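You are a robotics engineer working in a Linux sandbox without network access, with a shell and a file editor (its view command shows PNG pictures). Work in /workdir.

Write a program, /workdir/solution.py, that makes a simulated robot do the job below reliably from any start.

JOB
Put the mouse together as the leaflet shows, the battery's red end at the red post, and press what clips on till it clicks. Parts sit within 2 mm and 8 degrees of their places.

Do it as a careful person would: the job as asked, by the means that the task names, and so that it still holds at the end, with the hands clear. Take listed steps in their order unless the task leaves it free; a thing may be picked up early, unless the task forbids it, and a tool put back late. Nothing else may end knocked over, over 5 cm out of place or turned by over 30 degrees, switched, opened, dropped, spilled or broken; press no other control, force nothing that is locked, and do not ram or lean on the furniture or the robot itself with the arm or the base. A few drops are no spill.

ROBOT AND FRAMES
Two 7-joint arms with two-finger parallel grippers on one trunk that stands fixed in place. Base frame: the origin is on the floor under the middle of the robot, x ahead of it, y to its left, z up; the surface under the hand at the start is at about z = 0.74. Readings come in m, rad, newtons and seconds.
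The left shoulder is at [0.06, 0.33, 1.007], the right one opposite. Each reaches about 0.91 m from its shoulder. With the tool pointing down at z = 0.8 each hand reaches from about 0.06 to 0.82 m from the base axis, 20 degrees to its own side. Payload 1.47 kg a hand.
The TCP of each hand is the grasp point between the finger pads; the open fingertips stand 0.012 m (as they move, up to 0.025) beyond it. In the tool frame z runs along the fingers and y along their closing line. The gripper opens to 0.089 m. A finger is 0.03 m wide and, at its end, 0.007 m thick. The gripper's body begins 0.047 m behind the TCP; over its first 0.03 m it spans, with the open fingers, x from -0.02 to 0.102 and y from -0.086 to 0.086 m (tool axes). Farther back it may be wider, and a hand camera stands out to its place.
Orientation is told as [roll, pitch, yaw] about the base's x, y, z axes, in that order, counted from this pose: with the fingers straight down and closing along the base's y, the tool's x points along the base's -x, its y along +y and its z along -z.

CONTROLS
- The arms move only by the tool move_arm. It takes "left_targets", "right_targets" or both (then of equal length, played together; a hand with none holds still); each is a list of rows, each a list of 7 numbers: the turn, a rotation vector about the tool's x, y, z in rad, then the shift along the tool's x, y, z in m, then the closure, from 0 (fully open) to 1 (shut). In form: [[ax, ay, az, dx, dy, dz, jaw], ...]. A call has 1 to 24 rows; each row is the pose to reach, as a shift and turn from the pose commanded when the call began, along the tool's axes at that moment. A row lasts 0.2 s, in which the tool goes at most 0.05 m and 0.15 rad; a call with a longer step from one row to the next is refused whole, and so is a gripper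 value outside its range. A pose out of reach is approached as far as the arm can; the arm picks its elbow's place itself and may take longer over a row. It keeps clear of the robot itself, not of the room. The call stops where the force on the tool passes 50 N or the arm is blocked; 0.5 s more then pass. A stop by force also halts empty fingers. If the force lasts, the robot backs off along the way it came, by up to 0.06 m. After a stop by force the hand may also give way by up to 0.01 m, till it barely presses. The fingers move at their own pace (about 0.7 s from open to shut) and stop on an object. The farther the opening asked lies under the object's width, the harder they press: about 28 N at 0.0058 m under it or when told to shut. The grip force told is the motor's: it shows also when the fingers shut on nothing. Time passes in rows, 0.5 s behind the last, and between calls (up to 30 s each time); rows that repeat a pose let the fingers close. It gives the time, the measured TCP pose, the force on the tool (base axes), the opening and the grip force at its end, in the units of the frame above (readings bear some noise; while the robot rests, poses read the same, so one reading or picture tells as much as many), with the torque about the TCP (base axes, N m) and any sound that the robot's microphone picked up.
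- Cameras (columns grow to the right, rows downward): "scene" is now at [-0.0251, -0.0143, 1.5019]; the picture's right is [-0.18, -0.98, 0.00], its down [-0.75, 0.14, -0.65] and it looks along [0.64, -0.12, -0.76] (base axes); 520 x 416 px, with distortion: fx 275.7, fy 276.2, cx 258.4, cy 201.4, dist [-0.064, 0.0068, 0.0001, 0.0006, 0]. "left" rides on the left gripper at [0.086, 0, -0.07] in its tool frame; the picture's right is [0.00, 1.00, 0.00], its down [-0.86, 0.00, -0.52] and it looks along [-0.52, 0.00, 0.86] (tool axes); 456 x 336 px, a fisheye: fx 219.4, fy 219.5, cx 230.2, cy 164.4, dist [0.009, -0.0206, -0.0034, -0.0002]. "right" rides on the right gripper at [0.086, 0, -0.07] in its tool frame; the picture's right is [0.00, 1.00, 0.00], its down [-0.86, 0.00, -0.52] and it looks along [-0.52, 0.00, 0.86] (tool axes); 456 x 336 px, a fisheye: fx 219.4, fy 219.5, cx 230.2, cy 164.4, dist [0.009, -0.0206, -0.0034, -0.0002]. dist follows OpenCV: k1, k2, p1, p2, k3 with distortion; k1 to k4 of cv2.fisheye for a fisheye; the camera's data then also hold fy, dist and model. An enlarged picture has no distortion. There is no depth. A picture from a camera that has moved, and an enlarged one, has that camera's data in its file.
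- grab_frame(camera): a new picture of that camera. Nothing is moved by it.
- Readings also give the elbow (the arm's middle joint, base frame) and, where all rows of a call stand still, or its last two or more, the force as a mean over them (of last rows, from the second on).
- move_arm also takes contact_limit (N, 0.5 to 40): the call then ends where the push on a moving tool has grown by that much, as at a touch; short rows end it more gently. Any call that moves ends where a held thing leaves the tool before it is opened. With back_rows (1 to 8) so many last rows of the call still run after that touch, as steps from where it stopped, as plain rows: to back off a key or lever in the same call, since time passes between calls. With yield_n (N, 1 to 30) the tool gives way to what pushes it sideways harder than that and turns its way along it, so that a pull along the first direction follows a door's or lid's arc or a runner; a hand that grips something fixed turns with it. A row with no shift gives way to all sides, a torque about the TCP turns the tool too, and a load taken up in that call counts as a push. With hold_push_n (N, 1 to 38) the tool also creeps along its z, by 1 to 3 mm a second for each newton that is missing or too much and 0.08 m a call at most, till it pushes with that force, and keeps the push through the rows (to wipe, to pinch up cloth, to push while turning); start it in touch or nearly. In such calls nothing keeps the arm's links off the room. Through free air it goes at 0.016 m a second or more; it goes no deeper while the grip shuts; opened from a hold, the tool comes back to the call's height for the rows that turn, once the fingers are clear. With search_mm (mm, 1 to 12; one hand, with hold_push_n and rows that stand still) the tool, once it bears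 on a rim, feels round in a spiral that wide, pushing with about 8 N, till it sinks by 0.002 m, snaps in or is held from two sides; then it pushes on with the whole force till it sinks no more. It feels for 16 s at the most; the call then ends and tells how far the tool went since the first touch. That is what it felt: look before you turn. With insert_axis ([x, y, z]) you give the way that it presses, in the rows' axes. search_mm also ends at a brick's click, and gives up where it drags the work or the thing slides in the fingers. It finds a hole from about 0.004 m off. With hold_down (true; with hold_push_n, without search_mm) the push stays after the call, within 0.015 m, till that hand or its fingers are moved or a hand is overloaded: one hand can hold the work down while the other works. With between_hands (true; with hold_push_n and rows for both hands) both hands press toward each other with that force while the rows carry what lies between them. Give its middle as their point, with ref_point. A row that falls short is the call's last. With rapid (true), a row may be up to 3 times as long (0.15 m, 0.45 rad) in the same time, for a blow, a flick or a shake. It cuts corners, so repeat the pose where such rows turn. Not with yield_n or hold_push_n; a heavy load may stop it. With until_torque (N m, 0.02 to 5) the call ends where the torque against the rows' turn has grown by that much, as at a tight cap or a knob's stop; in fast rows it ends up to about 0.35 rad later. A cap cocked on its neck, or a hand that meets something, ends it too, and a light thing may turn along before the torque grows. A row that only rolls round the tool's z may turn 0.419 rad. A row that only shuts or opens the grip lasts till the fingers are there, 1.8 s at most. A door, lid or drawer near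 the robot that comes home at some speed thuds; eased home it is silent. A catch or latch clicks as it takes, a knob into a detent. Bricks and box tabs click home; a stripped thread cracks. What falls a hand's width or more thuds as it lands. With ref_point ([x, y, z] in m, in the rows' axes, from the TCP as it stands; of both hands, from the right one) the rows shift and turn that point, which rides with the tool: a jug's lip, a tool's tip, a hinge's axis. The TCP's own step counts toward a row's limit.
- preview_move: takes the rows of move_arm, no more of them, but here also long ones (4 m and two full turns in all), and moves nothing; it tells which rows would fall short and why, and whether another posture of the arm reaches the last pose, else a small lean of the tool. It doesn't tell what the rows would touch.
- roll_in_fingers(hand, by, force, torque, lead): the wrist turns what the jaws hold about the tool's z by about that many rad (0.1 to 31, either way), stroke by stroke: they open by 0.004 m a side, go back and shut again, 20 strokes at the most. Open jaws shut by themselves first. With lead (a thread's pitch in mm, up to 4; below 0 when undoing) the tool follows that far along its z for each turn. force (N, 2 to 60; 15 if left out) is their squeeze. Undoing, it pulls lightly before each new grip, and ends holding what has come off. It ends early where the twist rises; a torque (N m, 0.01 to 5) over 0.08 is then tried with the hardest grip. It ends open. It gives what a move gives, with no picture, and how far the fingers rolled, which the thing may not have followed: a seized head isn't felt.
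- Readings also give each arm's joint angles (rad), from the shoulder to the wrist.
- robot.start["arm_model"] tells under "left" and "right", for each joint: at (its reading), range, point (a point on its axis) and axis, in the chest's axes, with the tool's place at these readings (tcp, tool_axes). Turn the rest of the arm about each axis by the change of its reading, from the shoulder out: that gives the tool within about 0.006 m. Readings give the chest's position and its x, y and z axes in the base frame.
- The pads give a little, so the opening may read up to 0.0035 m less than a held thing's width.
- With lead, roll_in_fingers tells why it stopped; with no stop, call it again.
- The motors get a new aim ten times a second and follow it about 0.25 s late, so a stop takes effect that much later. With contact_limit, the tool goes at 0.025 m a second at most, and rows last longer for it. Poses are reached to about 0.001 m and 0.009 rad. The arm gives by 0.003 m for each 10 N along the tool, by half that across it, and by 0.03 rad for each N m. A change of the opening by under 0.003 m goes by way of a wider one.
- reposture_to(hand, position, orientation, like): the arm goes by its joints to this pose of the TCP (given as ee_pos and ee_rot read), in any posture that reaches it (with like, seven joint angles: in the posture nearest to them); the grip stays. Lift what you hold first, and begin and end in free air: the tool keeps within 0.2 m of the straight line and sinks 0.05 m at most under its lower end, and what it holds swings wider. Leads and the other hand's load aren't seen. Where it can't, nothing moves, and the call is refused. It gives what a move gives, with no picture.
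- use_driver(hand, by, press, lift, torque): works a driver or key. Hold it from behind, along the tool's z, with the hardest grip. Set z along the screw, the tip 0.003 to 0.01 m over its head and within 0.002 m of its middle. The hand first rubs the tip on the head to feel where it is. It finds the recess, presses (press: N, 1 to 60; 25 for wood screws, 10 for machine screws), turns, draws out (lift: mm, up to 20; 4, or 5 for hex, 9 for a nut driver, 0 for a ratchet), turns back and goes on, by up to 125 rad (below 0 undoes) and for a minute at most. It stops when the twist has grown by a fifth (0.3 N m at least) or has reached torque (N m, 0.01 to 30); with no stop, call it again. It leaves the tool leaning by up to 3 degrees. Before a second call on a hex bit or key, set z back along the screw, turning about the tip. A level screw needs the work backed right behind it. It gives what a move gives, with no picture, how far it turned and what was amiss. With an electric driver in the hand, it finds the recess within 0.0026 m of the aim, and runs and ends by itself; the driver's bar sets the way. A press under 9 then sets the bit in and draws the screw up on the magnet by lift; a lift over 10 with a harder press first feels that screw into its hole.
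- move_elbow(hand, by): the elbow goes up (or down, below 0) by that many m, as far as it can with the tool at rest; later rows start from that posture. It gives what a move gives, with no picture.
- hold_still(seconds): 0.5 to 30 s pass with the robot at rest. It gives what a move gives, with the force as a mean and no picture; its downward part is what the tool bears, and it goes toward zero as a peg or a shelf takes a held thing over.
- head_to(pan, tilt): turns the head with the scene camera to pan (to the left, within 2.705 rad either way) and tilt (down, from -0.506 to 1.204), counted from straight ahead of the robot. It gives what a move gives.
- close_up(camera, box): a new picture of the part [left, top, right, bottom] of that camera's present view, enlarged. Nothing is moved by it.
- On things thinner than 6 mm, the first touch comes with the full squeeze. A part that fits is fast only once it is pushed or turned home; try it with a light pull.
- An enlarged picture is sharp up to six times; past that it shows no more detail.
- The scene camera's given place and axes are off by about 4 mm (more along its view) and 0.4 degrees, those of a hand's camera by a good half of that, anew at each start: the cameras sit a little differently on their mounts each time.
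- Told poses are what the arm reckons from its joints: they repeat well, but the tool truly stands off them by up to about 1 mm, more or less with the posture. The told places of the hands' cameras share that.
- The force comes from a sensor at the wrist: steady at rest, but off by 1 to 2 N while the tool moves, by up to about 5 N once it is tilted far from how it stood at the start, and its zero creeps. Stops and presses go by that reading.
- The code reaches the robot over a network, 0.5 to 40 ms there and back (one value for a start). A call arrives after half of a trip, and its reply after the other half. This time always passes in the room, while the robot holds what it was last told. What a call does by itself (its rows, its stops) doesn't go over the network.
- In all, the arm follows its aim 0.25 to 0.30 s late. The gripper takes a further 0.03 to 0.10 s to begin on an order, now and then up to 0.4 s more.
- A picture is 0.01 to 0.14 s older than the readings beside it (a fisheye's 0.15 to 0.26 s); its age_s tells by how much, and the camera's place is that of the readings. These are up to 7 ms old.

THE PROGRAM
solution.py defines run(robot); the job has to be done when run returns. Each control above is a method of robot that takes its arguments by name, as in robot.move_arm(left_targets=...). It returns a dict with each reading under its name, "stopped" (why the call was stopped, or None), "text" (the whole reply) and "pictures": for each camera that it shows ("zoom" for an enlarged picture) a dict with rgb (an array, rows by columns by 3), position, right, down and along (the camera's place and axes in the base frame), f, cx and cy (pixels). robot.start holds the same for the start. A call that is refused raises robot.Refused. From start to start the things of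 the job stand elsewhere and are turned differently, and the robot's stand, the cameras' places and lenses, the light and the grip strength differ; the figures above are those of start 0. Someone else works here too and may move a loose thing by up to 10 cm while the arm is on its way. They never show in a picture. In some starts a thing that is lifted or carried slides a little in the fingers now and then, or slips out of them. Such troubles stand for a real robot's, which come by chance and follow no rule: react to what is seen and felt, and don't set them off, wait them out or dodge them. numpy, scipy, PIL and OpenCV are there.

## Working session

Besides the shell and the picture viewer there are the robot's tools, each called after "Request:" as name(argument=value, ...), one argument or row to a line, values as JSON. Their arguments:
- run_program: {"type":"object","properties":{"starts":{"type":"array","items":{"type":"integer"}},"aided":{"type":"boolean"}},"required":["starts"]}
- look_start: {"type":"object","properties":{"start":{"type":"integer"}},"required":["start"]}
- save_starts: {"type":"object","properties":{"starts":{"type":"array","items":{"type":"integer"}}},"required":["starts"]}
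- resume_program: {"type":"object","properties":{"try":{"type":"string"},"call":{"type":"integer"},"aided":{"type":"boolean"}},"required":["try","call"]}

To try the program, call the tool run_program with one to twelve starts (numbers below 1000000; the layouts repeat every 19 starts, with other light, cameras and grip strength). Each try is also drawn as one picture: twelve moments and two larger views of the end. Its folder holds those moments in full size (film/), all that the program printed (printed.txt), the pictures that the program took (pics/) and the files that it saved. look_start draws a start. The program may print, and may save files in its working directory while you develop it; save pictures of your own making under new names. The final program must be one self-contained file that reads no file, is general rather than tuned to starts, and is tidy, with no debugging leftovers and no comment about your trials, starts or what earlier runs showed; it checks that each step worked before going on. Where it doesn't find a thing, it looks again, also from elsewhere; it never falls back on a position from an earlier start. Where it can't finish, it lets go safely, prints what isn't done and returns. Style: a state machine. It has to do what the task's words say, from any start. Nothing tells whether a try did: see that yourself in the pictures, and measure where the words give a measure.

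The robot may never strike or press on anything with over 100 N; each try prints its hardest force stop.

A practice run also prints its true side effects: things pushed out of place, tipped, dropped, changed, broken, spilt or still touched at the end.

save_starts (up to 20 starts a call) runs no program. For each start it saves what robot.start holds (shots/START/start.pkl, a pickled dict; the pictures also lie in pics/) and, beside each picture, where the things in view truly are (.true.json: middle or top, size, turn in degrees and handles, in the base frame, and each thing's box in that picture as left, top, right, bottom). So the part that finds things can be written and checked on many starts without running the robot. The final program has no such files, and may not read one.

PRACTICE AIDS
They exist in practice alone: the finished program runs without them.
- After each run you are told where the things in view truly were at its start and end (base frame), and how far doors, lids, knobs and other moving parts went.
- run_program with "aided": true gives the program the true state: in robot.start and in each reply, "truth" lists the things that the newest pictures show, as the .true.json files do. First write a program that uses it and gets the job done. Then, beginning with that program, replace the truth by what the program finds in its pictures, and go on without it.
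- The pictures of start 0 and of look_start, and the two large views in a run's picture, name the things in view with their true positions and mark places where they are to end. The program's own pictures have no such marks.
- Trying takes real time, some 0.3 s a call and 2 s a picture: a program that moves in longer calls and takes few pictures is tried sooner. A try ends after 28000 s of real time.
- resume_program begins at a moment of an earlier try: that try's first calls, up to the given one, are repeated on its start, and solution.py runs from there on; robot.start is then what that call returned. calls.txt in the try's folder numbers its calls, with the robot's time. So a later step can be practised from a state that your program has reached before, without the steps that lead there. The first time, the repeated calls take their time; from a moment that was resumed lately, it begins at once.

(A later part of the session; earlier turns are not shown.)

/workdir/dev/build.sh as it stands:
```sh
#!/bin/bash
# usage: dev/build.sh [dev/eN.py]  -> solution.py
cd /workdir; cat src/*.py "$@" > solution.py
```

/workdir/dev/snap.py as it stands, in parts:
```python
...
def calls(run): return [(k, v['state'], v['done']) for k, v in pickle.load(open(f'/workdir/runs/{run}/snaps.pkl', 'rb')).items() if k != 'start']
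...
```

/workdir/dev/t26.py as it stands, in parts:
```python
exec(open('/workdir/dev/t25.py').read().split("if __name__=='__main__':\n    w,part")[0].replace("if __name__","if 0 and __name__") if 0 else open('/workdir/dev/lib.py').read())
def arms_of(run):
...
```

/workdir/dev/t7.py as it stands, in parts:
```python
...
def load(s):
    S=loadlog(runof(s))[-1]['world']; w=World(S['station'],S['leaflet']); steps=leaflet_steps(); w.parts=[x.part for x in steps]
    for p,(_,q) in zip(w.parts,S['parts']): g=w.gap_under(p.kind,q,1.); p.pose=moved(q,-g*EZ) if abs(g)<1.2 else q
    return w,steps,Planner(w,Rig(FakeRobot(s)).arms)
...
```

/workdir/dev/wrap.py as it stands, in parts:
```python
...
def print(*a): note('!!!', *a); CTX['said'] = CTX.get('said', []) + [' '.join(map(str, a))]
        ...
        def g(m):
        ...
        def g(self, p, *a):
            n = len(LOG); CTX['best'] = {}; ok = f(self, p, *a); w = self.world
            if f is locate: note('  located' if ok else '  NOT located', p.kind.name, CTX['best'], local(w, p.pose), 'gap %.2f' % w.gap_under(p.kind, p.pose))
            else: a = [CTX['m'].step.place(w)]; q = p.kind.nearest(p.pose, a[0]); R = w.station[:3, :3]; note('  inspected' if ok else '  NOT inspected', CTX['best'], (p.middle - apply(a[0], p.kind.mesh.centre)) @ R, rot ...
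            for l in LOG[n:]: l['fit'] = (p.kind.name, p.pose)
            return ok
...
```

```bash
cd /workdir; dev/build.sh; cp solution.py dev/final_052.py; rm -rf dev/src_052; cp -r src dev/src_052
```

```text
(no output)
```

Request:
run_program(
  starts=[157,158,159,160,161,162,163,175],
)

```text
start 157: the program ran to its end; ended at 1664 s after 1100 calls; force stops 0; side effects: none; picture: runs/052_start157/film.png
truly, at the start (base frame, m): blue receiver middle [0.608, -0.287, 0.759], turned 97.0 degrees; brass weight middle [0.58, -0.204, 0.759], turned -172.0 degrees; mouse circuit board middle [0.572, -0.018, 0.767], turned -90.0 degrees; grey scroll wheel middle [0.732, -0.273, 0.764], turned -90.0 degrees; mouse battery middle [0.667, 0.07, 0.758], turned -55.0 degrees; white speed button middle [0.463, -0.147, 0.752], turned -136.0 degrees; pink button cover middle [0.58, -0.145, 0.761], turned -31.0 degrees; grey button cover middle [0.733, -0.336, 0.761], turned 130.0 degrees; pink palm shell middle [0.58, -0.407, 0.768], turned -2.0 degrees; blue t-shirt middle [0.569, 0.314, 0.773], its own corners (two of the hem, then the upper outer ends) [[0.689, 0.277, 0.746], [0.576, 0.376, 0.746], [0.557, 0.35, 0.745], [0.613, 0.239, 0.745]], the middle of its top edge [0.505, 0.338, 0.749], 20% lying open; cream basket middle [0.582, 0.32, 0.77], turned -90.0 degrees; green project board middle [0.637, -0.148, 0.753], turned -90.0 degrees; black mouse base middle [0.667, -0.148, 0.761], turned -90.0 degrees
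truly, at the end (base frame, m): blue receiver middle [0.681, -0.118, 0.763], turned -90.0 degrees; brass weight middle [0.684, -0.142, 0.763], turned -175.0 degrees; mouse circuit board middle [0.667, -0.176, 0.768], turned -90.0 degrees; grey scroll wheel middle [0.667, -0.186, 0.773], turned -90.0 degrees; mouse battery middle [0.667, -0.126, 0.762], turned -90.0 degrees; red microswitch middle [0.654, -0.18, 0.766], turned -91.0 degrees; white speed button middle [0.667, -0.164, 0.774], turned -90.0 degrees; pink button cover middle [0.685, -0.18, 0.771], turned -90.0 degrees; grey button cover middle [0.648, -0.18, 0.771], turned -90.0 degrees; pink palm shell middle [0.667, -0.121, 0.772], turned -90.0 degrees; blue t-shirt middle [0.569, 0.314, 0.773], its own corners (two of the hem, then the upper outer ends) [[0.689, 0.277, 0.746], [0.576, 0.376, 0.746], [0.557, 0.35, 0.745], [0.613, 0.239, 0.745]], the middle of its top edge [0.505, 0.338, 0.749], 20% lying open; cream basket middle [0.582, 0.32, 0.77], turned -90.0 degrees; green t-shirt middle [0.57, -0.622, 0.773], its own corners (two of the hem, then the upper outer ends) [[0.689, -0.659, 0.746], [0.577, -0.56, 0.746], [0.557, -0.586, 0.745], [0.613, -0.697, 0.745]], the middle of its top edge [0.505, -0.598, 0.749], 20% lying open; yellow basket middle [0.582, -0.616, 0.77], turned -90.0 degrees; green project board middle [0.637, -0.148, 0.753], turned -90.0 degrees
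take: right arm: stopped in row 2 (right hand): the held thing left the tool; the commanded pose is now the measured one
take: right arm: stopped in row 2 (right hand): the held thing left the tool; the commanded pose is now the measured one
take: right arm: stopped in row 2 (right hand): the held thing left the tool; the commanded pose is now the measured one
take: right arm: stopped in row 2 (right hand): the held thing left the tool; the commanded pose is now the measured one
check: the grey cover does not sit in its seat
The mouse is put together.

start 158: the program ran to its end; ended at 1804 s after 1208 calls; force stops 0; side effects: none; picture: runs/052_start158/film.png
truly, at the start (base frame, m): blue receiver middle [0.614, -0.173, 0.759], turned 137.0 degrees; brass weight middle [0.691, 0.085, 0.759], turned -28.0 degrees; brass weight middle [0.544, 0.013, 0.759], turned 170.0 degrees; yellow lens middle [0.584, 0.078, 0.758], turned 116.0 degrees; mouse circuit board middle [0.572, 0.132, 0.767], turned -90.0 degrees; mouse battery middle [0.676, 0.199, 0.758], turned 16.0 degrees; white speed button middle [0.472, -0.047, 0.747], turned 89.0 degrees; pink button cover middle [0.739, -0.293, 0.76], turned -16.0 degrees; grey button cover middle [0.593, -0.212, 0.761], turned 12.0 degrees; pink palm shell middle [0.521, -0.16, 0.768], turned 28.0 degrees; green project board middle [0.637, 0.002, 0.753], turned -90.0 degrees; black mouse base middle [0.667, 0.002, 0.761], turned -90.0 degrees; green t-shirt middle [0.57, -0.472, 0.773], its own corners (two of the hem, then the upper outer ends) [[0.689, -0.509, 0.746], [0.577, -0.41, 0.746], [0.557, -0.436, 0.745], [0.613, -0.547, 0.745]], the middle of its top edge [0.505, -0.448,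 0.749], 20% lying open; yellow basket middle [0.582, -0.466, 0.77], turned -90.0 degrees; blue t-shirt middle [0.569, 0.464, 0.773], its own corners (two of the hem, then the upper outer ends) [[0.689, 0.427, 0.746], [0.576, 0.526, 0.746], [0.557, 0.5, 0.745], [0.613, 0.389, 0.745]], the middle of its top edge [0.505, 0.488, 0.749], 20% lying open; cream basket middle [0.582, 0.47, 0.77], turned -90.0 degrees
truly, at the end (base frame, m): blue receiver middle [0.682, 0.031, 0.763], turned -90.0 degrees; brass weight middle [0.684, 0.007, 0.763], turned 3.0 degrees; brass weight middle [0.65, 0.007, 0.763], turned -154.0 degrees; yellow lens middle [0.667, -0.015, 0.762], turned 90.0 degrees; mouse circuit board middle [0.667, -0.027, 0.768], turned -90.0 degrees; grey scroll wheel middle [0.667, -0.037, 0.773], turned -90.0 degrees; mouse battery middle [0.668, 0.023, 0.762], turned -90.0 degrees; red microswitch middle [0.654, -0.031, 0.766], turned -91.0 degrees; white speed button middle [0.667, -0.015, 0.774], turned 89.0 degrees; pink button cover middle [0.686, -0.031, 0.771], turned -91.0 degrees; grey button cover middle [0.649, -0.031, 0.771], turned -90.0 degrees; pink palm shell middle [0.668, 0.028, 0.772], turned -91.0 degrees; blue t-shirt middle [0.569, 0.464, 0.773], its own corners (two of the hem, then the upper outer ends) [[0.689, 0.427, 0.746], [0.576, 0.526, 0.746], [0.557, 0.5, 0.745], [0.613, 0.389, 0.745]], the middle of its top edge [0.505, 0.488, 0.749], 20% lying open; green t-shirt middle [0.57, -0.472, 0.773], its own corners (two of the hem, then the upper outer ends) [[0.689, -0.509, 0.746], [0.577, -0.41, 0.746], [0.557, -0.436, 0.745], [0.613, -0.547, 0.745]], the middle of its top edge [0.505, -0.448, 0.749], 20% lying open; cream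 basket middle [0.582, 0.47, 0.77], turned -90.0 degrees; yellow basket middle [0.582, -0.466, 0.77], turned -90.0 degrees
carry: right arm: stopped in row 1 (right hand): the held thing left the tool; the commanded pose is now the measured one
carry: left arm: stopped in row 7 (left hand): the held thing left the tool; the commanded pose is now the measured one
locate: the speed button is not where it was thought to be
The mouse is put together.

start 159: the program ran to its end; ended at 2017 s after 1347 calls; force stops 0; side effects: none; picture: runs/052_start159/film.png
truly, at the start (base frame, m): blue receiver middle [0.523, 0.21, 0.759], turned -106.0 degrees; brass weight middle [0.694, 0.285, 0.759], turned -100.0 degrees; yellow lens middle [0.649, 0.092, 0.758], turned -105.0 degrees; mouse circuit board middle [0.572, 0.132, 0.767], turned -90.0 degrees; mouse battery middle [0.799, 0.359, 0.747], turned -48.0 degrees; red microswitch middle [0.484, 0.272, 0.743], turned -73.0 degrees; white speed button middle [0.681, 0.145, 0.763], turned -128.0 degrees; pink button cover middle [0.544, -0.002, 0.761], turned 172.0 degrees; grey button cover middle [0.644, -0.249, 0.761], turned -74.0 degrees; pink palm shell middle [0.547, 0.053, 0.768], turned -49.0 degrees; green project board middle [0.637, 0.002, 0.753], turned -90.0 degrees; black mouse base middle [0.667, 0.002, 0.761], turned -90.0 degrees; blue t-shirt middle [0.569, 0.464, 0.773], its own corners (two of the hem, then the upper outer ends) [[0.689, 0.427, 0.746], [0.576, 0.526, 0.746], [0.557, 0.5, 0.745], [0.613, 0.389, 0.745]], the middle of its top edge [0.505, 0.488, 0.749], 20% lying open; cream basket middle [0.582, 0.47, 0.77], turned -90.0 degrees
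truly, at the end (base frame, m): mouse circuit board middle [0.667, -0.026, 0.768], turned -90.0 degrees; grey scroll wheel middle [0.667, -0.037, 0.773], turned -90.0 degrees; mouse battery middle [0.667, 0.024, 0.762], turned -90.0 degrees; red microswitch middle [0.654, -0.03, 0.766], turned 90.0 degrees; white speed button middle [0.667, -0.014, 0.774], turned 90.0 degrees; pink button cover middle [0.685, -0.031, 0.771], turned -91.0 degrees; grey button cover middle [0.649, -0.03, 0.771], turned -90.0 degrees; pink palm shell middle [0.667, 0.029, 0.772], turned -90.0 degrees; blue t-shirt middle [0.569, 0.464, 0.773], its own corners (two of the hem, then the upper outer ends) [[0.689, 0.427, 0.746], [0.576, 0.526, 0.746], [0.557, 0.5, 0.745], [0.613, 0.389, 0.745]], the middle of its top edge [0.505, 0.488, 0.749], 20% lying open; green t-shirt middle [0.57, -0.472, 0.773], its own corners (two of the hem, then the upper outer ends) [[0.689, -0.509, 0.746], [0.577, -0.41, 0.746], [0.557, -0.436, 0.745], [0.613, -0.547, 0.745]], the middle of its top edge [0.505, -0.448, 0.749], 20% lying open; yellow basket middle [0.582, -0.466, 0.77], turned -90.0 degrees; cream basket middle [0.582, 0.47, 0.77], turned -90.0 degrees
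take: the weight is not where it was seen
locate: the weight is not where it was thought to be
review: the receiver has left its seat
check: the receiver does not sit in its seat
take: right arm: stopped in row 2 (right hand): the held thing left the tool; the commanded pose is now the measured one
take: right arm: stopped in row 1 (right hand): the held thing left the tool; the commanded pose is now the measured one
The mouse is put together.

start 160: the program ran to its end; ended at 1594 s after 1035 calls; force stops 0; side effects: none; picture: runs/052_start160/film.png
truly, at the start (base frame, m): blue receiver middle [0.624, 0.153, 0.759], turned -89.0 degrees; brass weight middle [0.628, -0.155, 0.759], turned -163.0 degrees; yellow lens middle [0.471, -0.072, 0.745], turned -10.0 degrees; mouse circuit board middle [0.572, 0.082, 0.767], turned -90.0 degrees; mouse battery middle [0.76, 0.185, 0.758], turned -70.0 degrees; red microswitch middle [0.541, 0.168, 0.756], turned 170.0 degrees; white speed button middle [0.574, 0.016, 0.763], turned 110.0 degrees; pink button cover middle [0.794, 0.079, 0.755], turned 139.0 degrees; grey button cover middle [0.577, -0.019, 0.761], turned 27.0 degrees; pink palm shell middle [0.48, 0.005, 0.766], turned 161.0 degrees; green project board middle [0.637, -0.048, 0.753], turned -90.0 degrees; black mouse base middle [0.667, -0.048, 0.761], turned -90.0 degrees; blue t-shirt middle [0.569, 0.414, 0.773], its own corners (two of the hem, then the upper outer ends) [[0.689, 0.377, 0.746], [0.576, 0.476, 0.746], [0.557, 0.45, 0.745], [0.613, 0.339, 0.745]], the middle of its top edge [0.505, 0.438, 0.749], 20% lying open; cream basket middle [0.582, 0.42, 0.77], turned -90.0 degrees
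truly, at the end (base frame, m): brass weight middle [0.651, -0.042, 0.763], turned -176.0 degrees; yellow lens middle [0.668, -0.064, 0.762], turned 90.0 degrees; mouse circuit board middle [0.668, -0.077, 0.768], turned -90.0 degrees; grey scroll wheel middle [0.668, -0.086, 0.773], turned -90.0 degrees; mouse battery middle [0.667, -0.026, 0.762], turned -90.0 degrees; red microswitch middle [0.655, -0.081, 0.766], turned 91.0 degrees; white speed button middle [0.668, -0.065, 0.774], turned 90.0 degrees; pink button cover middle [0.686, -0.08, 0.771], turned -91.0 degrees; grey button cover middle [0.649, -0.08, 0.771], turned -89.0 degrees; pink palm shell middle [0.667, -0.021, 0.772], turned -90.0 degrees; blue t-shirt middle [0.569, 0.414, 0.773], its own corners (two of the hem, then the upper outer ends) [[0.689, 0.377, 0.746], [0.576, 0.476, 0.746], [0.557, 0.45, 0.745], [0.613, 0.339, 0.745]], the middle of its top edge [0.505, 0.438, 0.749], 20% lying open; green t-shirt middle [0.57, -0.522, 0.773], its own corners (two of the hem, then the upper outer ends) [[0.689, -0.559, 0.746], [0.577, -0.46, 0.746], [0.557, -0.486, 0.745], [0.613, -0.597, 0.745]], the middle of its top edge [0.505, -0.498, 0.749], 20% lying open; cream basket middle [0.582, 0.42, 0.77], turned -90.0 degrees; yellow basket middle [0.582, -0.516, 0.77], turned -90.0 degrees
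The mouse is put together.

start 161: the program ran to its end; ended at 1502 s after 1010 calls; force stops 0; side effects: none; picture: runs/052_start161/film.png
truly, at the start (base frame, m): brass weight middle [0.475, 0.048, 0.748], turned -77.0 degrees; brass weight middle [0.618, 0.004, 0.759], turned -72.0 degrees; yellow lens middle [0.547, -0.205, 0.758], turned -176.0 degrees; mouse circuit board middle [0.572, 0.082, 0.767], turned -90.0 degrees; grey scroll wheel middle [0.732, -0.173, 0.764], turned -90.0 degrees; mouse battery middle [0.707, 0.265, 0.754], turned -118.0 degrees; white speed button middle [0.735, -0.331, 0.763], turned 157.0 degrees; pink button cover middle [0.473, -0.105, 0.756], turned -171.0 degrees; grey button cover middle [0.489, -0.262, 0.756], turned 57.0 degrees; pink palm shell middle [0.58, -0.103, 0.768], turned 84.0 degrees; green t-shirt middle [0.57, -0.522, 0.773], its own corners (two of the hem, then the upper outer ends) [[0.689, -0.559, 0.746], [0.577, -0.46, 0.746], [0.557, -0.486, 0.745], [0.613, -0.597, 0.745]], the middle of its top edge [0.505, -0.498, 0.749], 20% lying open; yellow basket middle [0.582, -0.516, 0.77], turned -90.0 degrees; blue t-shirt middle [0.569, 0.414, 0.773], its own corners (two of the hem, then the upper outer ends) [[0.689, 0.377, 0.746], [0.576, 0.476, 0.746], [0.557, 0.45, 0.745], [0.613, 0.339, 0.745]], the middle of its top edge [0.505, 0.438, 0.749], 20% lying open; green project board middle [0.637, -0.048, 0.753], turned -90.0 degrees; black mouse base middle [0.667, -0.048, 0.761], turned -90.0 degrees; cream basket middle [0.582, 0.42, 0.77], turned -90.0 degrees
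truly, at the end (base frame, m): brass weight middle [0.65, -0.043, 0.763], turned -93.0 degrees; brass weight middle [0.684, -0.042, 0.763], turned -107.0 degrees; yellow lens middle [0.667, -0.064, 0.762], turned -89.0 degrees; mouse circuit board middle [0.668, -0.076, 0.768], turned -89.0 degrees; grey scroll wheel middle [0.668, -0.086, 0.773], turned -89.0 degrees; mouse battery middle [0.667, -0.026, 0.762], turned -87.0 degrees; red microswitch middle [0.655, -0.08, 0.766], turned 91.0 degrees; white speed button middle [0.668, -0.064, 0.774], turned -89.0 degrees; pink button cover middle [0.687, -0.08, 0.771], turned -88.0 degrees; grey button cover middle [0.65, -0.08, 0.771], turned -89.0 degrees; pink palm shell middle [0.667, -0.021, 0.772], turned -89.0 degrees; blue t-shirt middle [0.569, 0.414, 0.773], its own corners (two of the hem, then the upper outer ends) [[0.689, 0.377, 0.746], [0.576, 0.476, 0.746], [0.557, 0.45, 0.745], [0.613, 0.339, 0.745]], the middle of its top edge [0.505, 0.438, 0.749], 20% lying open; green t-shirt middle [0.57, -0.522, 0.773], its own corners (two of the hem, then the upper outer ends) [[0.689, -0.559, 0.746], [0.577, -0.46, 0.746], [0.557, -0.486, 0.745], [0.613, -0.597, 0.745]], the middle of its top edge [0.505, -0.498, 0.749], 20% lying open; cream basket middle [0.582, 0.42, 0.77], turned -90.0 degrees; yellow basket middle [0.582, -0.516, 0.77], turned -90.0 degrees
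The mouse is put together.

start 162: the program ran to its end; ended at 1540 s after 1038 calls; force stops 0; side effects: none; picture: runs/052_start162/film.png
truly, at the start (base frame, m): blue receiver middle [0.587, 0.207, 0.759], turned -9.0 degrees; brass weight middle [0.75, -0.051, 0.759], turned 54.0 degrees; yellow lens middle [0.701, 0.266, 0.758], turned 21.0 degrees; mouse circuit board middle [0.572, 0.132, 0.767], turned -90.0 degrees; grey scroll wheel middle [0.732, -0.123, 0.764], turned -90.0 degrees; mouse battery middle [0.794, 0.15, 0.747], turned 89.0 degrees; white speed button middle [0.53, 0.132, 0.763], turned -76.0 degrees; pink button cover middle [0.577, -0.058, 0.761], turned -107.0 degrees; grey button cover middle [0.604, -0.279, 0.761], turned -109.0 degrees; pink palm shell middle [0.715, -0.255, 0.768], turned -69.0 degrees; green project board middle [0.637, 0.002, 0.753], turned -90.0 degrees; black mouse base middle [0.667, 0.002, 0.761], turned -90.0 degrees; green t-shirt middle [0.57, -0.472, 0.773], its own corners (two of the hem, then the upper outer ends) [[0.689, -0.509, 0.746], [0.577, -0.41, 0.746], [0.557, -0.436, 0.745], [0.613, -0.547, 0.745]], the middle of its top edge [0.505, -0.448, 0.749], 20% lying open; blue t-shirt middle [0.569, 0.464, 0.773], its own corners (two of the hem, then the upper outer ends) [[0.689, 0.427, 0.746], [0.576, 0.526, 0.746], [0.557, 0.5, 0.745], [0.613, 0.389, 0.745]], the middle of its top edge [0.505, 0.488, 0.749], 20% lying open; yellow basket middle [0.582, -0.466, 0.77], turned -90.0 degrees; cream basket middle [0.582, 0.47, 0.77], turned -90.0 degrees
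truly, at the end (base frame, m): brass weight middle [0.65, 0.007, 0.763], turned 166.0 degrees; mouse circuit board middle [0.667, -0.028, 0.768], turned -90.0 degrees; grey scroll wheel middle [0.667, -0.038, 0.773], turned -90.0 degrees; mouse battery middle [0.667, 0.023, 0.762], turned -90.0 degrees; red microswitch middle [0.654, -0.032, 0.766], turned -90.0 degrees; white speed button middle [0.667, -0.016, 0.774], turned -90.0 degrees; pink button cover middle [0.686, -0.031, 0.771], turned -90.0 degrees; grey button cover middle [0.649, -0.031, 0.771], turned -90.0 degrees; pink palm shell middle [0.667, 0.028, 0.772], turned -89.0 degrees; green t-shirt middle [0.57, -0.472, 0.773], its own corners (two of the hem, then the upper outer ends) [[0.689, -0.509, 0.746], [0.577, -0.41, 0.746], [0.557, -0.436, 0.745], [0.613, -0.547, 0.745]], the middle of its top edge [0.505, -0.448, 0.749], 20% lying open; blue t-shirt middle [0.569, 0.464, 0.773], its own corners (two of the hem, then the upper outer ends) [[0.689, 0.427, 0.746], [0.576, 0.526, 0.746], [0.557, 0.5, 0.745], [0.613, 0.389, 0.745]], the middle of its top edge [0.505, 0.488, 0.749], 20% lying open; yellow basket middle [0.582, -0.466, 0.77], turned -90.0 degrees; cream basket middle [0.582, 0.47, 0.77], turned -90.0 degrees
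locate: the weight is not where it was thought to be
The mouse is put together.

start 163: the program ran to its end; ended at 1834 s after 1176 calls; force stops 0; side effects: none; picture: runs/052_start163/film.png
truly, at the start (base frame, m): blue receiver middle [0.539, 0.135, 0.759], turned -138.0 degrees; brass weight middle [0.639, 0.245, 0.759], turned -41.0 degrees; brass weight middle [0.518, 0.207, 0.759], turned -141.0 degrees; yellow lens middle [0.603, 0.134, 0.758], turned 155.0 degrees; mouse circuit board middle [0.572, 0.082, 0.767], turned -90.0 degrees; mouse battery middle [0.816, 0.137, 0.747], turned -93.0 degrees; red microswitch middle [0.504, 0.044, 0.756], turned -12.0 degrees; white speed button middle [0.61, -0.058, 0.763], turned 163.0 degrees; pink button cover middle [0.597, -0.254, 0.761], turned -94.0 degrees; grey button cover middle [0.796, -0.075, 0.744], turned -110.0 degrees; pink palm shell middle [0.525, -0.093, 0.768], turned 38.0 degrees; green project board middle [0.637, -0.048, 0.753], turned -90.0 degrees; black mouse base middle [0.667, -0.048, 0.761], turned -90.0 degrees; blue t-shirt middle [0.569, 0.414, 0.773], its own corners (two of the hem, then the upper outer ends) [[0.689, 0.377, 0.746], [0.576, 0.476, 0.746], [0.557, 0.45, 0.745], [0.613, 0.339, 0.745]], the middle of its top edge [0.505, 0.438, 0.749], 20% lying open; cream basket middle [0.582, 0.42, 0.77], turned -90.0 degrees
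truly, at the end (base frame, m): yellow lens middle [0.668, -0.064, 0.762], turned 91.0 degrees; mouse circuit board middle [0.668, -0.076, 0.768], turned -89.0 degrees; grey scroll wheel middle [0.668, -0.086, 0.773], turned -89.0 degrees; mouse battery middle [0.667, -0.026, 0.762], turned -90.0 degrees; red microswitch middle [0.655, -0.08, 0.766], turned -90.0 degrees; white speed button middle [0.668, -0.064, 0.774], turned -89.0 degrees; pink button cover middle [0.686, -0.08, 0.771], turned -90.0 degrees; grey button cover middle [0.649, -0.08, 0.771], turned -89.0 degrees; pink palm shell middle [0.667, -0.021, 0.772], turned -89.0 degrees; blue t-shirt middle [0.569, 0.414, 0.773], its own corners (two of the hem, then the upper outer ends) [[0.689, 0.377, 0.746], [0.576, 0.476, 0.746], [0.557, 0.45, 0.745], [0.613, 0.339, 0.745]], the middle of its top edge [0.505, 0.438, 0.749], 20% lying open; green t-shirt middle [0.57, -0.522, 0.773], its own corners (two of the hem, then the upper outer ends) [[0.689, -0.559, 0.746], [0.577, -0.46, 0.746], [0.557, -0.486, 0.745], [0.613, -0.597, 0.745]], the middle of its top edge [0.505, -0.498, 0.749], 20% lying open; cream basket middle [0.582, 0.42, 0.77], turned -90.0 degrees; yellow basket middle [0.582, -0.516, 0.77], turned -90.0 degrees
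The mouse is put together.

start 175: the program ran to its end; ended at 2175 s after 1413 calls; force stops 0; side effects: none; picture: runs/052_start175/film.png
truly, at the start (base frame, m): blue receiver middle [0.53, 0.078, 0.748], turned -168.0 degrees; brass weight middle [0.651, 0.103, 0.759], turned -30.0 degrees; yellow lens middle [0.679, 0.217, 0.758], turned 37.0 degrees; mouse circuit board middle [0.622, 0.182, 0.767], turned -90.0 degrees; mouse battery middle [0.74, 0.327, 0.758], turned -10.0 degrees; red microswitch middle [0.652, 0.294, 0.756], turned 94.0 degrees; white speed button middle [0.588, -0.024, 0.763], turned -23.0 degrees; pink button cover middle [0.666, -0.211, 0.761], turned 57.0 degrees; grey button cover middle [0.722, -0.037, 0.761], turned 54.0 degrees; pink palm shell middle [0.518, 0.188, 0.764], turned 133.0 degrees; green project board middle [0.687, 0.052, 0.753], turned -90.0 degrees; black mouse base middle [0.717, 0.052, 0.761], turned -90.0 degrees; blue t-shirt middle [0.619, 0.514, 0.773], its own corners (two of the hem, then the upper outer ends) [[0.739, 0.477, 0.746], [0.626, 0.576, 0.746], [0.607, 0.549, 0.745], [0.663, 0.439, 0.745]], the middle of its top edge [0.555, 0.537, 0.749], 20% lying open; cream basket middle [0.632, 0.52, 0.77], turned -90.0 degrees
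truly, at the end (base frame, m): blue receiver middle [0.731, 0.081, 0.763], turned -89.0 degrees; brass weight middle [0.7, 0.056, 0.763], turned -123.0 degrees; brass weight middle [0.734, 0.057, 0.763], turned -20.0 degrees; mouse circuit board middle [0.717, 0.022, 0.768], turned -89.0 degrees; grey scroll wheel middle [0.718, 0.012, 0.773], turned -90.0 degrees; mouse battery middle [0.717, 0.073, 0.762], turned -90.0 degrees; red microswitch middle [0.705, 0.018, 0.766], turned 89.0 degrees; white speed button middle [0.717, 0.034, 0.774], turned -89.0 degrees; pink button cover middle [0.736, 0.019, 0.771], turned -90.0 degrees; grey button cover middle [0.699, 0.018, 0.771], turned -89.0 degrees; pink palm shell middle [0.717, 0.078, 0.772], turned -89.0 degrees; green t-shirt middle [0.619, -0.422, 0.773], its own corners (two of the hem, then the upper outer ends) [[0.739, -0.459, 0.746], [0.626, -0.36, 0.746], [0.607, -0.387, 0.745], [0.663, -0.497, 0.745]], the middle of its top edge [0.555, -0.399, 0.749], 20% lying open; blue t-shirt middle [0.619, 0.514, 0.773], its own corners (two of the hem, then the upper outer ends) [[0.739, 0.477, 0.746], [0.626, 0.576, 0.746], [0.607, 0.549, 0.745], [0.663, 0.439, 0.745]], the middle of its top edge [0.555, 0.537, 0.749], 20% lying open; yellow basket middle [0.632, -0.416, 0.77], turned -90.0 degrees; cream basket middle [0.632, 0.52, 0.77], turned -90.0 degrees
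carry: left arm: stopped in row 5 (left hand): the held thing left the tool; the commanded pose is now the measured one
locate: the microswitch is not where it was thought to be
carry: left arm: stopped in row 4 (left hand): the held thing left the tool; the commanded pose is now the measured one
locate: the speed button is not where it was thought to be
carry: right arm: stopped in row 6 (right hand): the held thing left the tool; the commanded pose is now the measured one
take: left arm: stopped in row 2 (left hand): the held thing left the tool; the commanded pose is now the measured one
take: left arm: stopped in row 2 (left hand): the held thing left the tool; the commanded pose is now the measured one
The mouse is put together.
```

View /workdir/runs/052_start159/film.png

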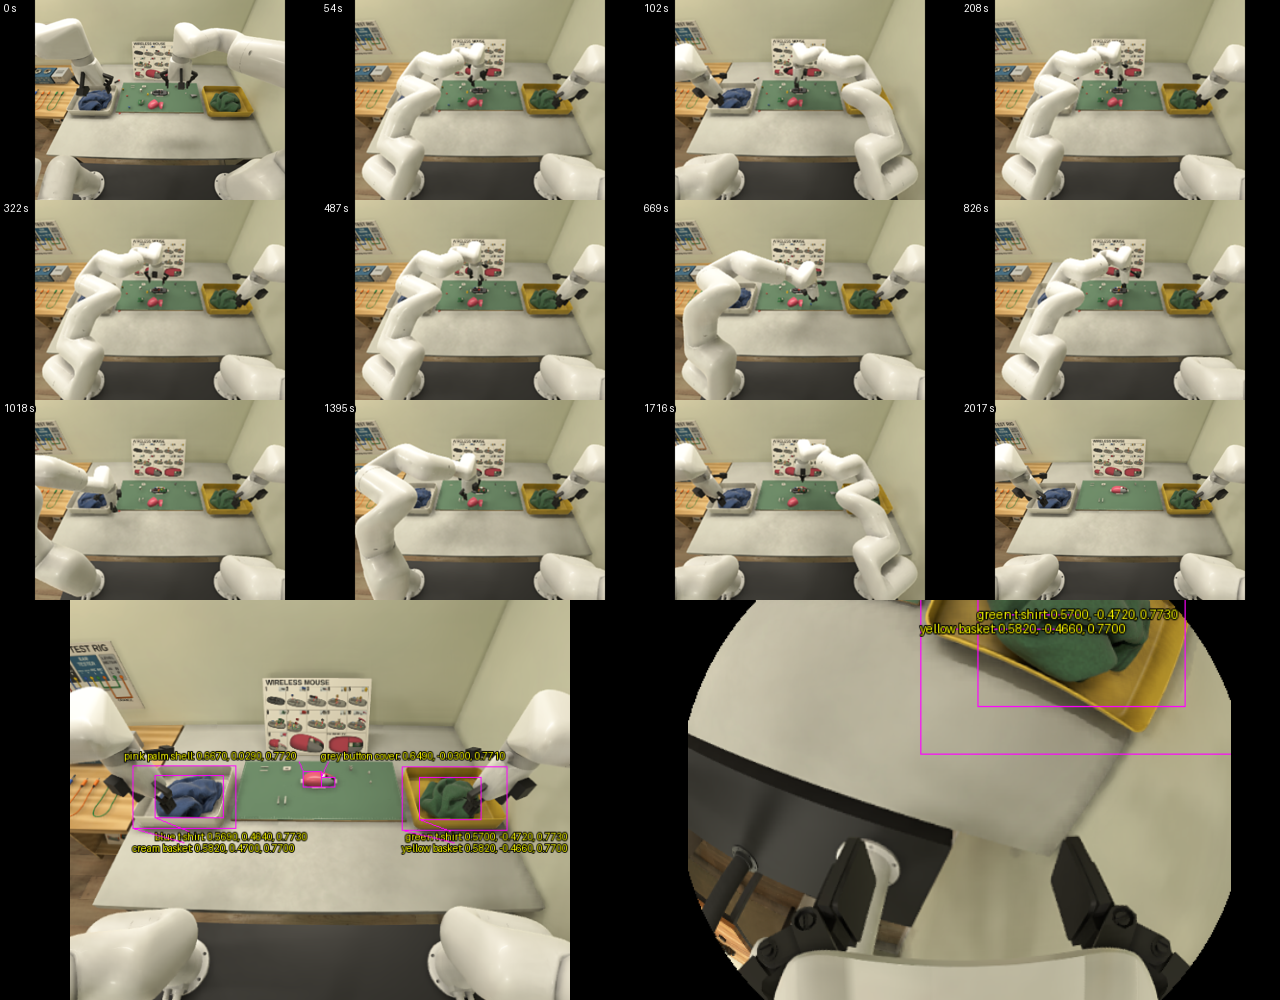

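```bash
cd /workdir; ls runs/052_start159 runs/052_start159/film; ls runs/052_start159/pics | wc -l; cat dev/seq.py; cat dev/plain.py; cat dev/t27.py; grep -n "heard" runs/052_start159/calls.txt | head -20; head -5 runs/052_start159/calls.txt
```

```text
runs/052_start159:
calls.txt
film
film.png
pics
printed.txt
solution.py

runs/052_start159/film:
00_0s.png
01_54s.png
02_102s.png
03_208s.png
04_322s.png
05_487s.png
06_669s.png
07_826s.png
08_1018s.png
09_1395s.png
10_1716s.png
11_2017s.png
456
# seq.py RUN t0 t1 cols size : mosaic of the pictures a plain run took between two robot times (hand cameras only)
import sys,glob,json,cv2,numpy as np,os
run,t0,t1,cols,size=sys.argv[1],*map(float,sys.argv[2:4]),*map(int,sys.argv[4:6]); d=f'/workdir/runs/{run}'
T={int(l.split()[0]):float(l.split()[1]) for l in open(d+'/calls.txt')}
ims=[]
for f in sorted(glob.glob(d+'/pics/*_zoom.png'),key=lambda f:int(os.path.basename(f).split('_')[0])):
    n=int(os.path.basename(f).split('_')[0])
    if not t0<=T.get(n,-1)<=t1: continue
    j=json.load(open(f[:-3]+'json'))
    if j['position'][2]>1.3: continue
    im=cv2.resize(cv2.imread(f),(size,size),interpolation=cv2.INTER_AREA); cv2.putText(im,'%d %.0fs'%(n,T[n]),(2,12),0,.4,(0,255,255),1); ims.append(im)
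print(len(ims))
while len(ims)%cols: ims.append(ims[0]*0)
cv2.imwrite('/workdir/pics/m.png',np.vstack([np.hstack(ims[i:i+cols]) for i in range(0,len(ims),cols)]))
# helpers: rebuild world and calibrated views from the pictures of a plain (unwrapped) run
exec(open('/workdir/dev/lib.py').read())
import json,os
class Plain:
    def __init__(s,run):
        s.d=f'/workdir/runs/{run}/pics'; s.P={}
        for f in glob.glob(s.d+'/*_zoom.json'): s.P[int(os.path.basename(f).split('_')[0])]=json.load(open(f))
        N=sorted(s.P); scene=[n for n in N if s.P[n]['position'][2]>1.3]; hand=[n for n in N if s.P[n]['position'][2]<1.3]
        first=[n for n in scene if n<hand[0]][1:]
        v=mosaic([s.pic(n) for n in first]); st=board_in(v); s.world=World(st,leaflet_in(v,st)); s.changes=[]; s.scene=scene; s.hand=hand
        for k in (0,6):
            views=[s.view(n,None) for n in hand[k:k+4]]
            base,ch=fit_mount([(v,BASE.mesh,None) for v in views],s.world.base.pose,s.world.screens(s.world.base))
            if not k: level=frame(rot(turn_between(base[:3,2],EZ))@base[:3,:3],base[:3,3]); s.fix=level@inverse(st); s.world.correct(s.fix)
            s.changes.append((ch,s.world.base.pose[:3,3]-base[:3,3]))
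    def pic(s,n):
        f=glob.glob(f'{s.d}/*{n}_zoom.png'); f=[x for x in f if int(os.path.basename(x).split('_')[0])==n][0]
        return dict(s.P[n],rgb=cv2.imread(f)[...,::-1].copy())
    def view(s,n,arm=0):
        p=s.pic(n); pose=told(p)
        if arm is not None: pose=moved(pose@s.changes[arm][0],s.changes[arm][1])
        return View(balanced(p['rgb']),p['f'],(p['cx'],p['cy']),pose)
    def overview(s,after):
        ns=[n for n in s.scene if n>=after]; ns=[n for i,n in enumerate(ns) if n-ns[0]==i]
        v=mosaic([s.pic(n) for n in ns]); v.pose=s.fix@v.pose; return v
    def seated(s,count):
        steps=leaflet_steps(); s.world.parts=[x.part for x in steps]
        for x in steps[:count]: x.part.pose=x.place(s.world); x.part.seated=True
        return steps
exec(open('/workdir/dev/plain.py').read())
p=Plain('048_start156'); steps=p.seated(8); w=p.world
first=[n for n in p.scene if n<p.hand[0]][1:]
v0=p.overview(first[0]); sc=Scout.__new__(Scout); sc.world=w
sc.survey([s.part for s in steps[9:]],v0)
part=steps[8].part; true=np.array([640,-26,758.]); print('true',apply(inverse(w.station),true))
ims=[]
fmt=lambda g:[(round(float(x.score),1),(inverse(w.station)@x.pose)[:3,3].round()) for x in g[:3]]
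for after in (700,745,1500):
    v=p.overview(after); v.discount(PROJECT_BOARD.mesh,w.station); v.discount(LEAFLET,w.leaflet_pose)
    mask=w.open_ground(v,part,w.fixtures[1:]); ch=v.changes(v0); u=v.pixels(true)
    for m in (mask,mask*ch):
        px=hot_spots(WHEEL,v,v.scale(w.station[:3,3]),m,8)
        print(after,[round(np.linalg.norm(x-u)) for x in px]); print('   ',fmt(w.search(part,[v],px,1.5)))
    g=w.search(part,[v],[u],1.5); print('   true',fmt(g))
    c=v.cropped(u,5,150); ims+=[draw(c,[]),draw(c,[(WHEEL.mesh,g[0].pose)]),np.repeat((c.paint('dark grey')*255).astype('u1')[...,None],3,2)]
im=(draw(v,[])*(.45+.55*ch[...,None])).astype('u1')
for x in px: cv2.circle(im,x.astype(int),12,(255,255,0),1)
show([im,np.hstack(ims[:5])],1)
1 1.5 s move_elbow
2 2.5 s move_elbow
3 3.4 s move_elbow
4 5.6 s move_arm
5 7.5 s move_arm
```

```bash
cd /workdir; cat > dev/glances.py <<'E'
# glances.py RUN cols size [t0 t1]: mosaic of the whole-mouse glances (second of two consecutive hand zooms) of a plain run
import sys,glob,json,cv2,numpy as np,os
def glances(run):
    d=f'/workdir/runs/{run}'; T={int(l.split()[0]):float(l.split()[1]) for l in open(d+'/calls.txt')}
    P={int(os.path.basename(f).split('_')[0]):f for f in glob.glob(d+'/pics/*_zoom.png')}
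    J={n:json.load(open(f[:-3]+'json')) for n,f in P.items()}
    return [(n,T[n],P[n],J[n]) for n in sorted(P) if J[n]['position'][2]<1.3 and n-1 in P and J[n]['f']<760]
def tile(f,txt,size):
    im=cv2.resize(cv2.imread(f),(size,size),interpolation=cv2.INTER_AREA); cv2.putText(im,txt,(2,12),0,.4,(0,255,255),1); return im
def grid(ims,cols):
    while len(ims)%cols: ims.append(ims[0]*0)
    cv2.imwrite('/workdir/pics/m.png',np.vstack([np.hstack(ims[i:i+cols]) for i in range(0,len(ims),cols)]))
if __name__=='__main__':
    run,cols,size=sys.argv[1],int(sys.argv[2]),int(sys.argv[3]); t0,t1=map(float,sys.argv[4:6]) if len(sys.argv)>4 else (0,1e9)
    G=[g for g in glances(run) if t0<=g[1]<=t1]; print(len(G)); grid([tile(f,'%d %.0fs'%(n,t),size) for n,t,f,j in G],cols)
E
python dev/glances.py 052_start159 8 190
```

```text
Traceback (most recent call last):
  File "/workdir/dev/glances.py", line 15, in <module>
    G=[g for g in glances(run) if t0<=g[1]<=t1]; print(len(G)); grid([tile(f,'%d %.0fs'%(n,t),size) for n,t,f,j in G],cols)
                  ~~~~~~~^^^^^
  File "/workdir/dev/glances.py", line 7, in glances
    return [(n,T[n],P[n],J[n]) for n in sorted(P) if J[n]['position'][2]<1.3 and n-1 in P and J[n]['f']<760]
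               ~^^^
KeyError: 1354
```

View /workdir/pics/m.png

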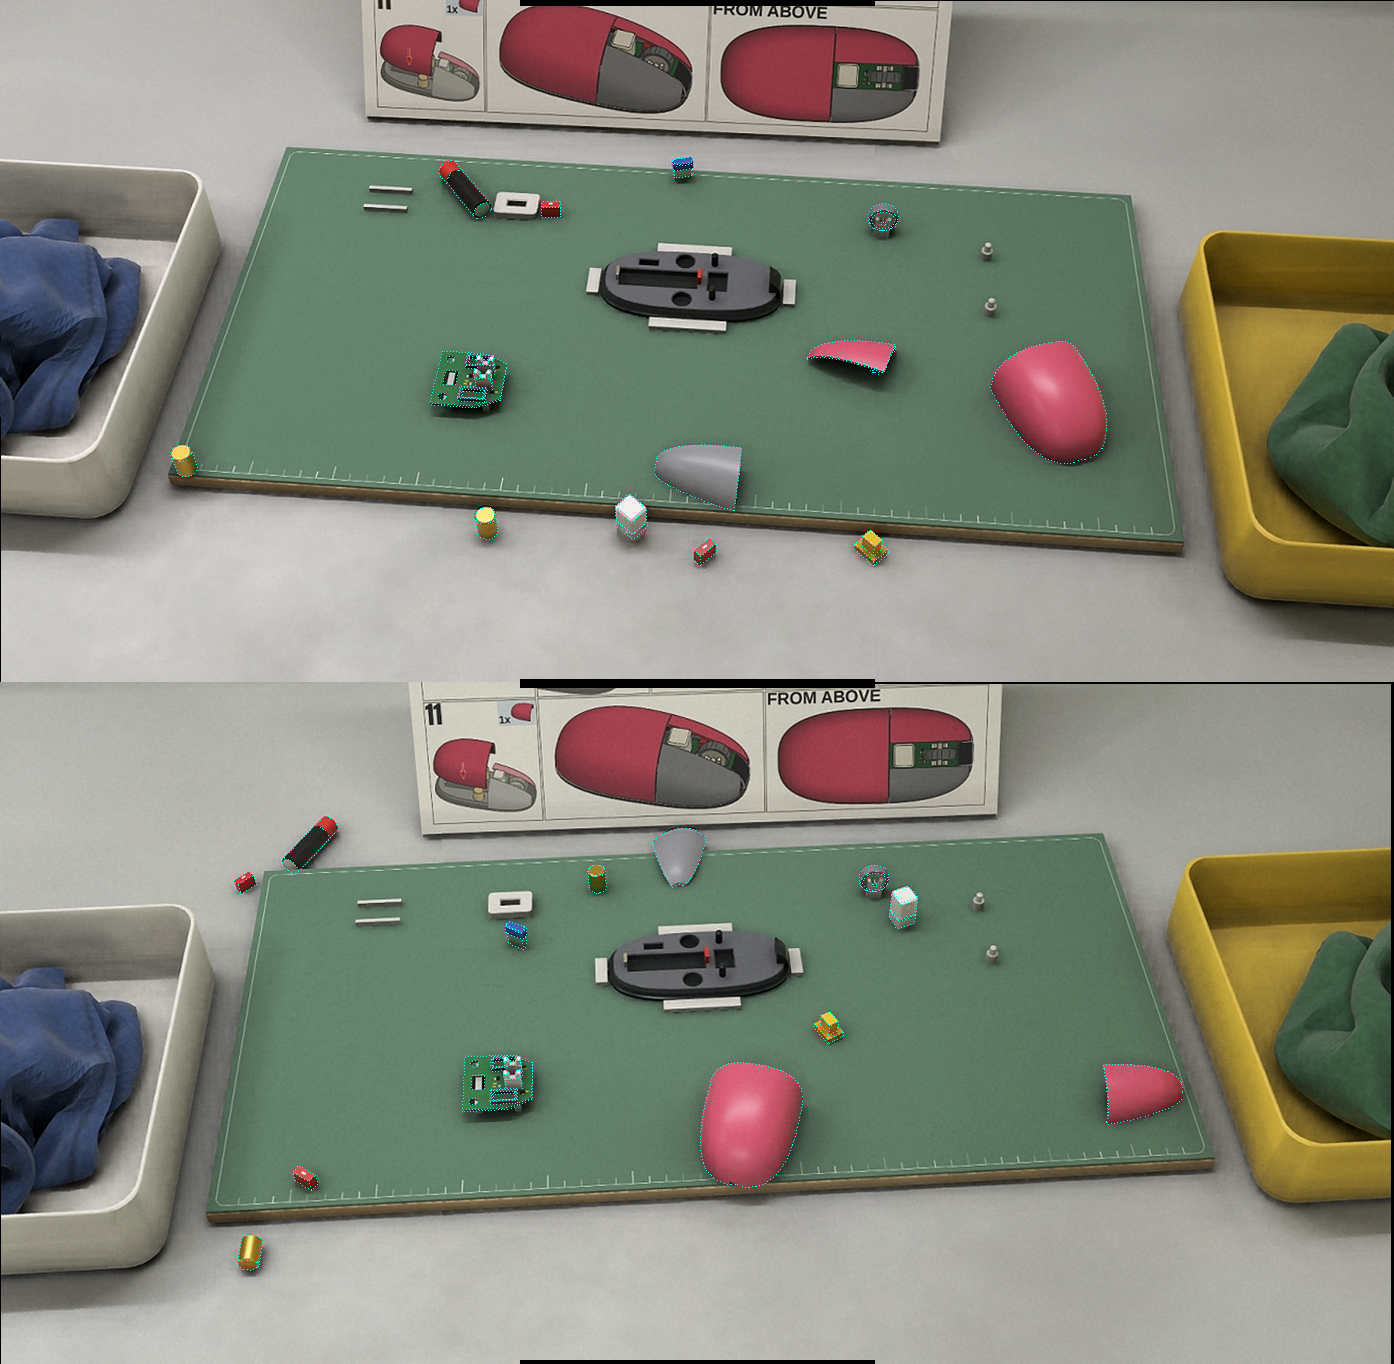

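```bash
cd /workdir; ls runs/052_start159/pics | sort -n | tail -4; cat runs/052_start159/pics/1354_zoom.json; echo; tail -22 runs/052_start159/calls.txt; cut -d' ' -f4 runs/052_start159/calls.txt | sort | uniq -c;  ls runs/052_start159/pics | sort -n | head -30 | tr '\n' ' '; grep -n close_up runs/052_start159/calls.txt | head
```

```text
1410_zoom.json
1410_zoom.png
1411_zoom.json
1411_zoom.png
{"position": [0.6673, -0.1184, 0.9204], "right": [-0.9769, -0.2138, -0.0023], "down": [-0.1839, 0.8344, 0.5198], "along": [-0.1092, 0.5082, -0.8544], "f": 591.4, "cx": 314.7, "cy": 161.2, "age_s": 0.218}
1326 1988.8 s move_arm
1327 1990.6 s move_arm
1328 1991.6 s move_arm
1329 1993.1 s move_arm
1330 1994.3 s move_arm
1331 1995.4 s move_arm
1332 1996.9 s move_arm
1333 1998.5 s move_arm
1334 1998.5 s close_up
1335 1998.5 s close_up
1336 2000.6 s move_arm
1337 2002.4 s move_arm
1338 2004.2 s move_arm
1339 2005.9 s move_arm
1340 2007.5 s move_arm
1341 2007.5 s close_up
1342 2007.5 s close_up
1343 2010.7 s move_arm
1344 2012.9 s move_arm
1345 2014.9 s move_arm
1346 2015.9 s move_elbow
1347 2017.0 s move_elbow
    223 close_up
      2 grab_frame
      2 head_to
      7 hold_still
    944 move_arm
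    161 move_elbow
      8 reposture_to
000_left.json 000_left.png 000_right.json 000_right.png 000_scene.json 000_scene.png 015_zoom.json 015_zoom.png 019_scene.json 019_scene.png 020_zoom.json 020_zoom.png 021_zoom.json 021_zoom.png 022_zoom.json 022_zoom.png 023_zoom.json 023_zoom.png 024_zoom.json 024_zoom.png 025_zoom.json 025_zoom.png 031_zoom.json 031_zoom.png 038_zoom.json 038_zoom.png 055_zoom.json 055_zoom.png 063_zoom.json 063_zoom.png 12:12 21.3 s close_up
16:16 23.9 s close_up
17:17 23.9 s close_up
18:18 24.0 s close_up
19:19 24.0 s close_up
20:20 24.0 s close_up
21:21 24.0 s close_up
25:25 48.6 s close_up
31:31 57.4 s close_up
45:45 76.3 s close_up
```

```bash
cd /workdir; python - <<'E'
import re
s=open('dev/glances.py').read()
a=s.index("def glances"); b=s.index("def tile")
s=s[:a]+'''def zooms(run):
    d=f'/workdir/runs/{run}'; C=[(int(l.split()[0]),float(l.split()[1])) for l in open(d+'/calls.txt') if 'close_up' in l]
    F=sorted(glob.glob(d+'/pics/*_zoom.png'),key=lambda f:int(os.path.basename(f).split('_')[0]))
    return [(n,t,f,json.load(open(f[:-3]+'json'))) for (n,t),f in zip(C,F)]
def glances(run):
    Z=zooms(run); return [z for y,z in zip(Z,Z[1:]) if z[0]==y[0]+1 and z[3]['position'][2]<1.3 and z[3]['f']<760]
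'''+s[b:]
open('dev/glances.py','w').write(s)
E
python dev/glances.py 052_start159 8 190
```

```text
43
```

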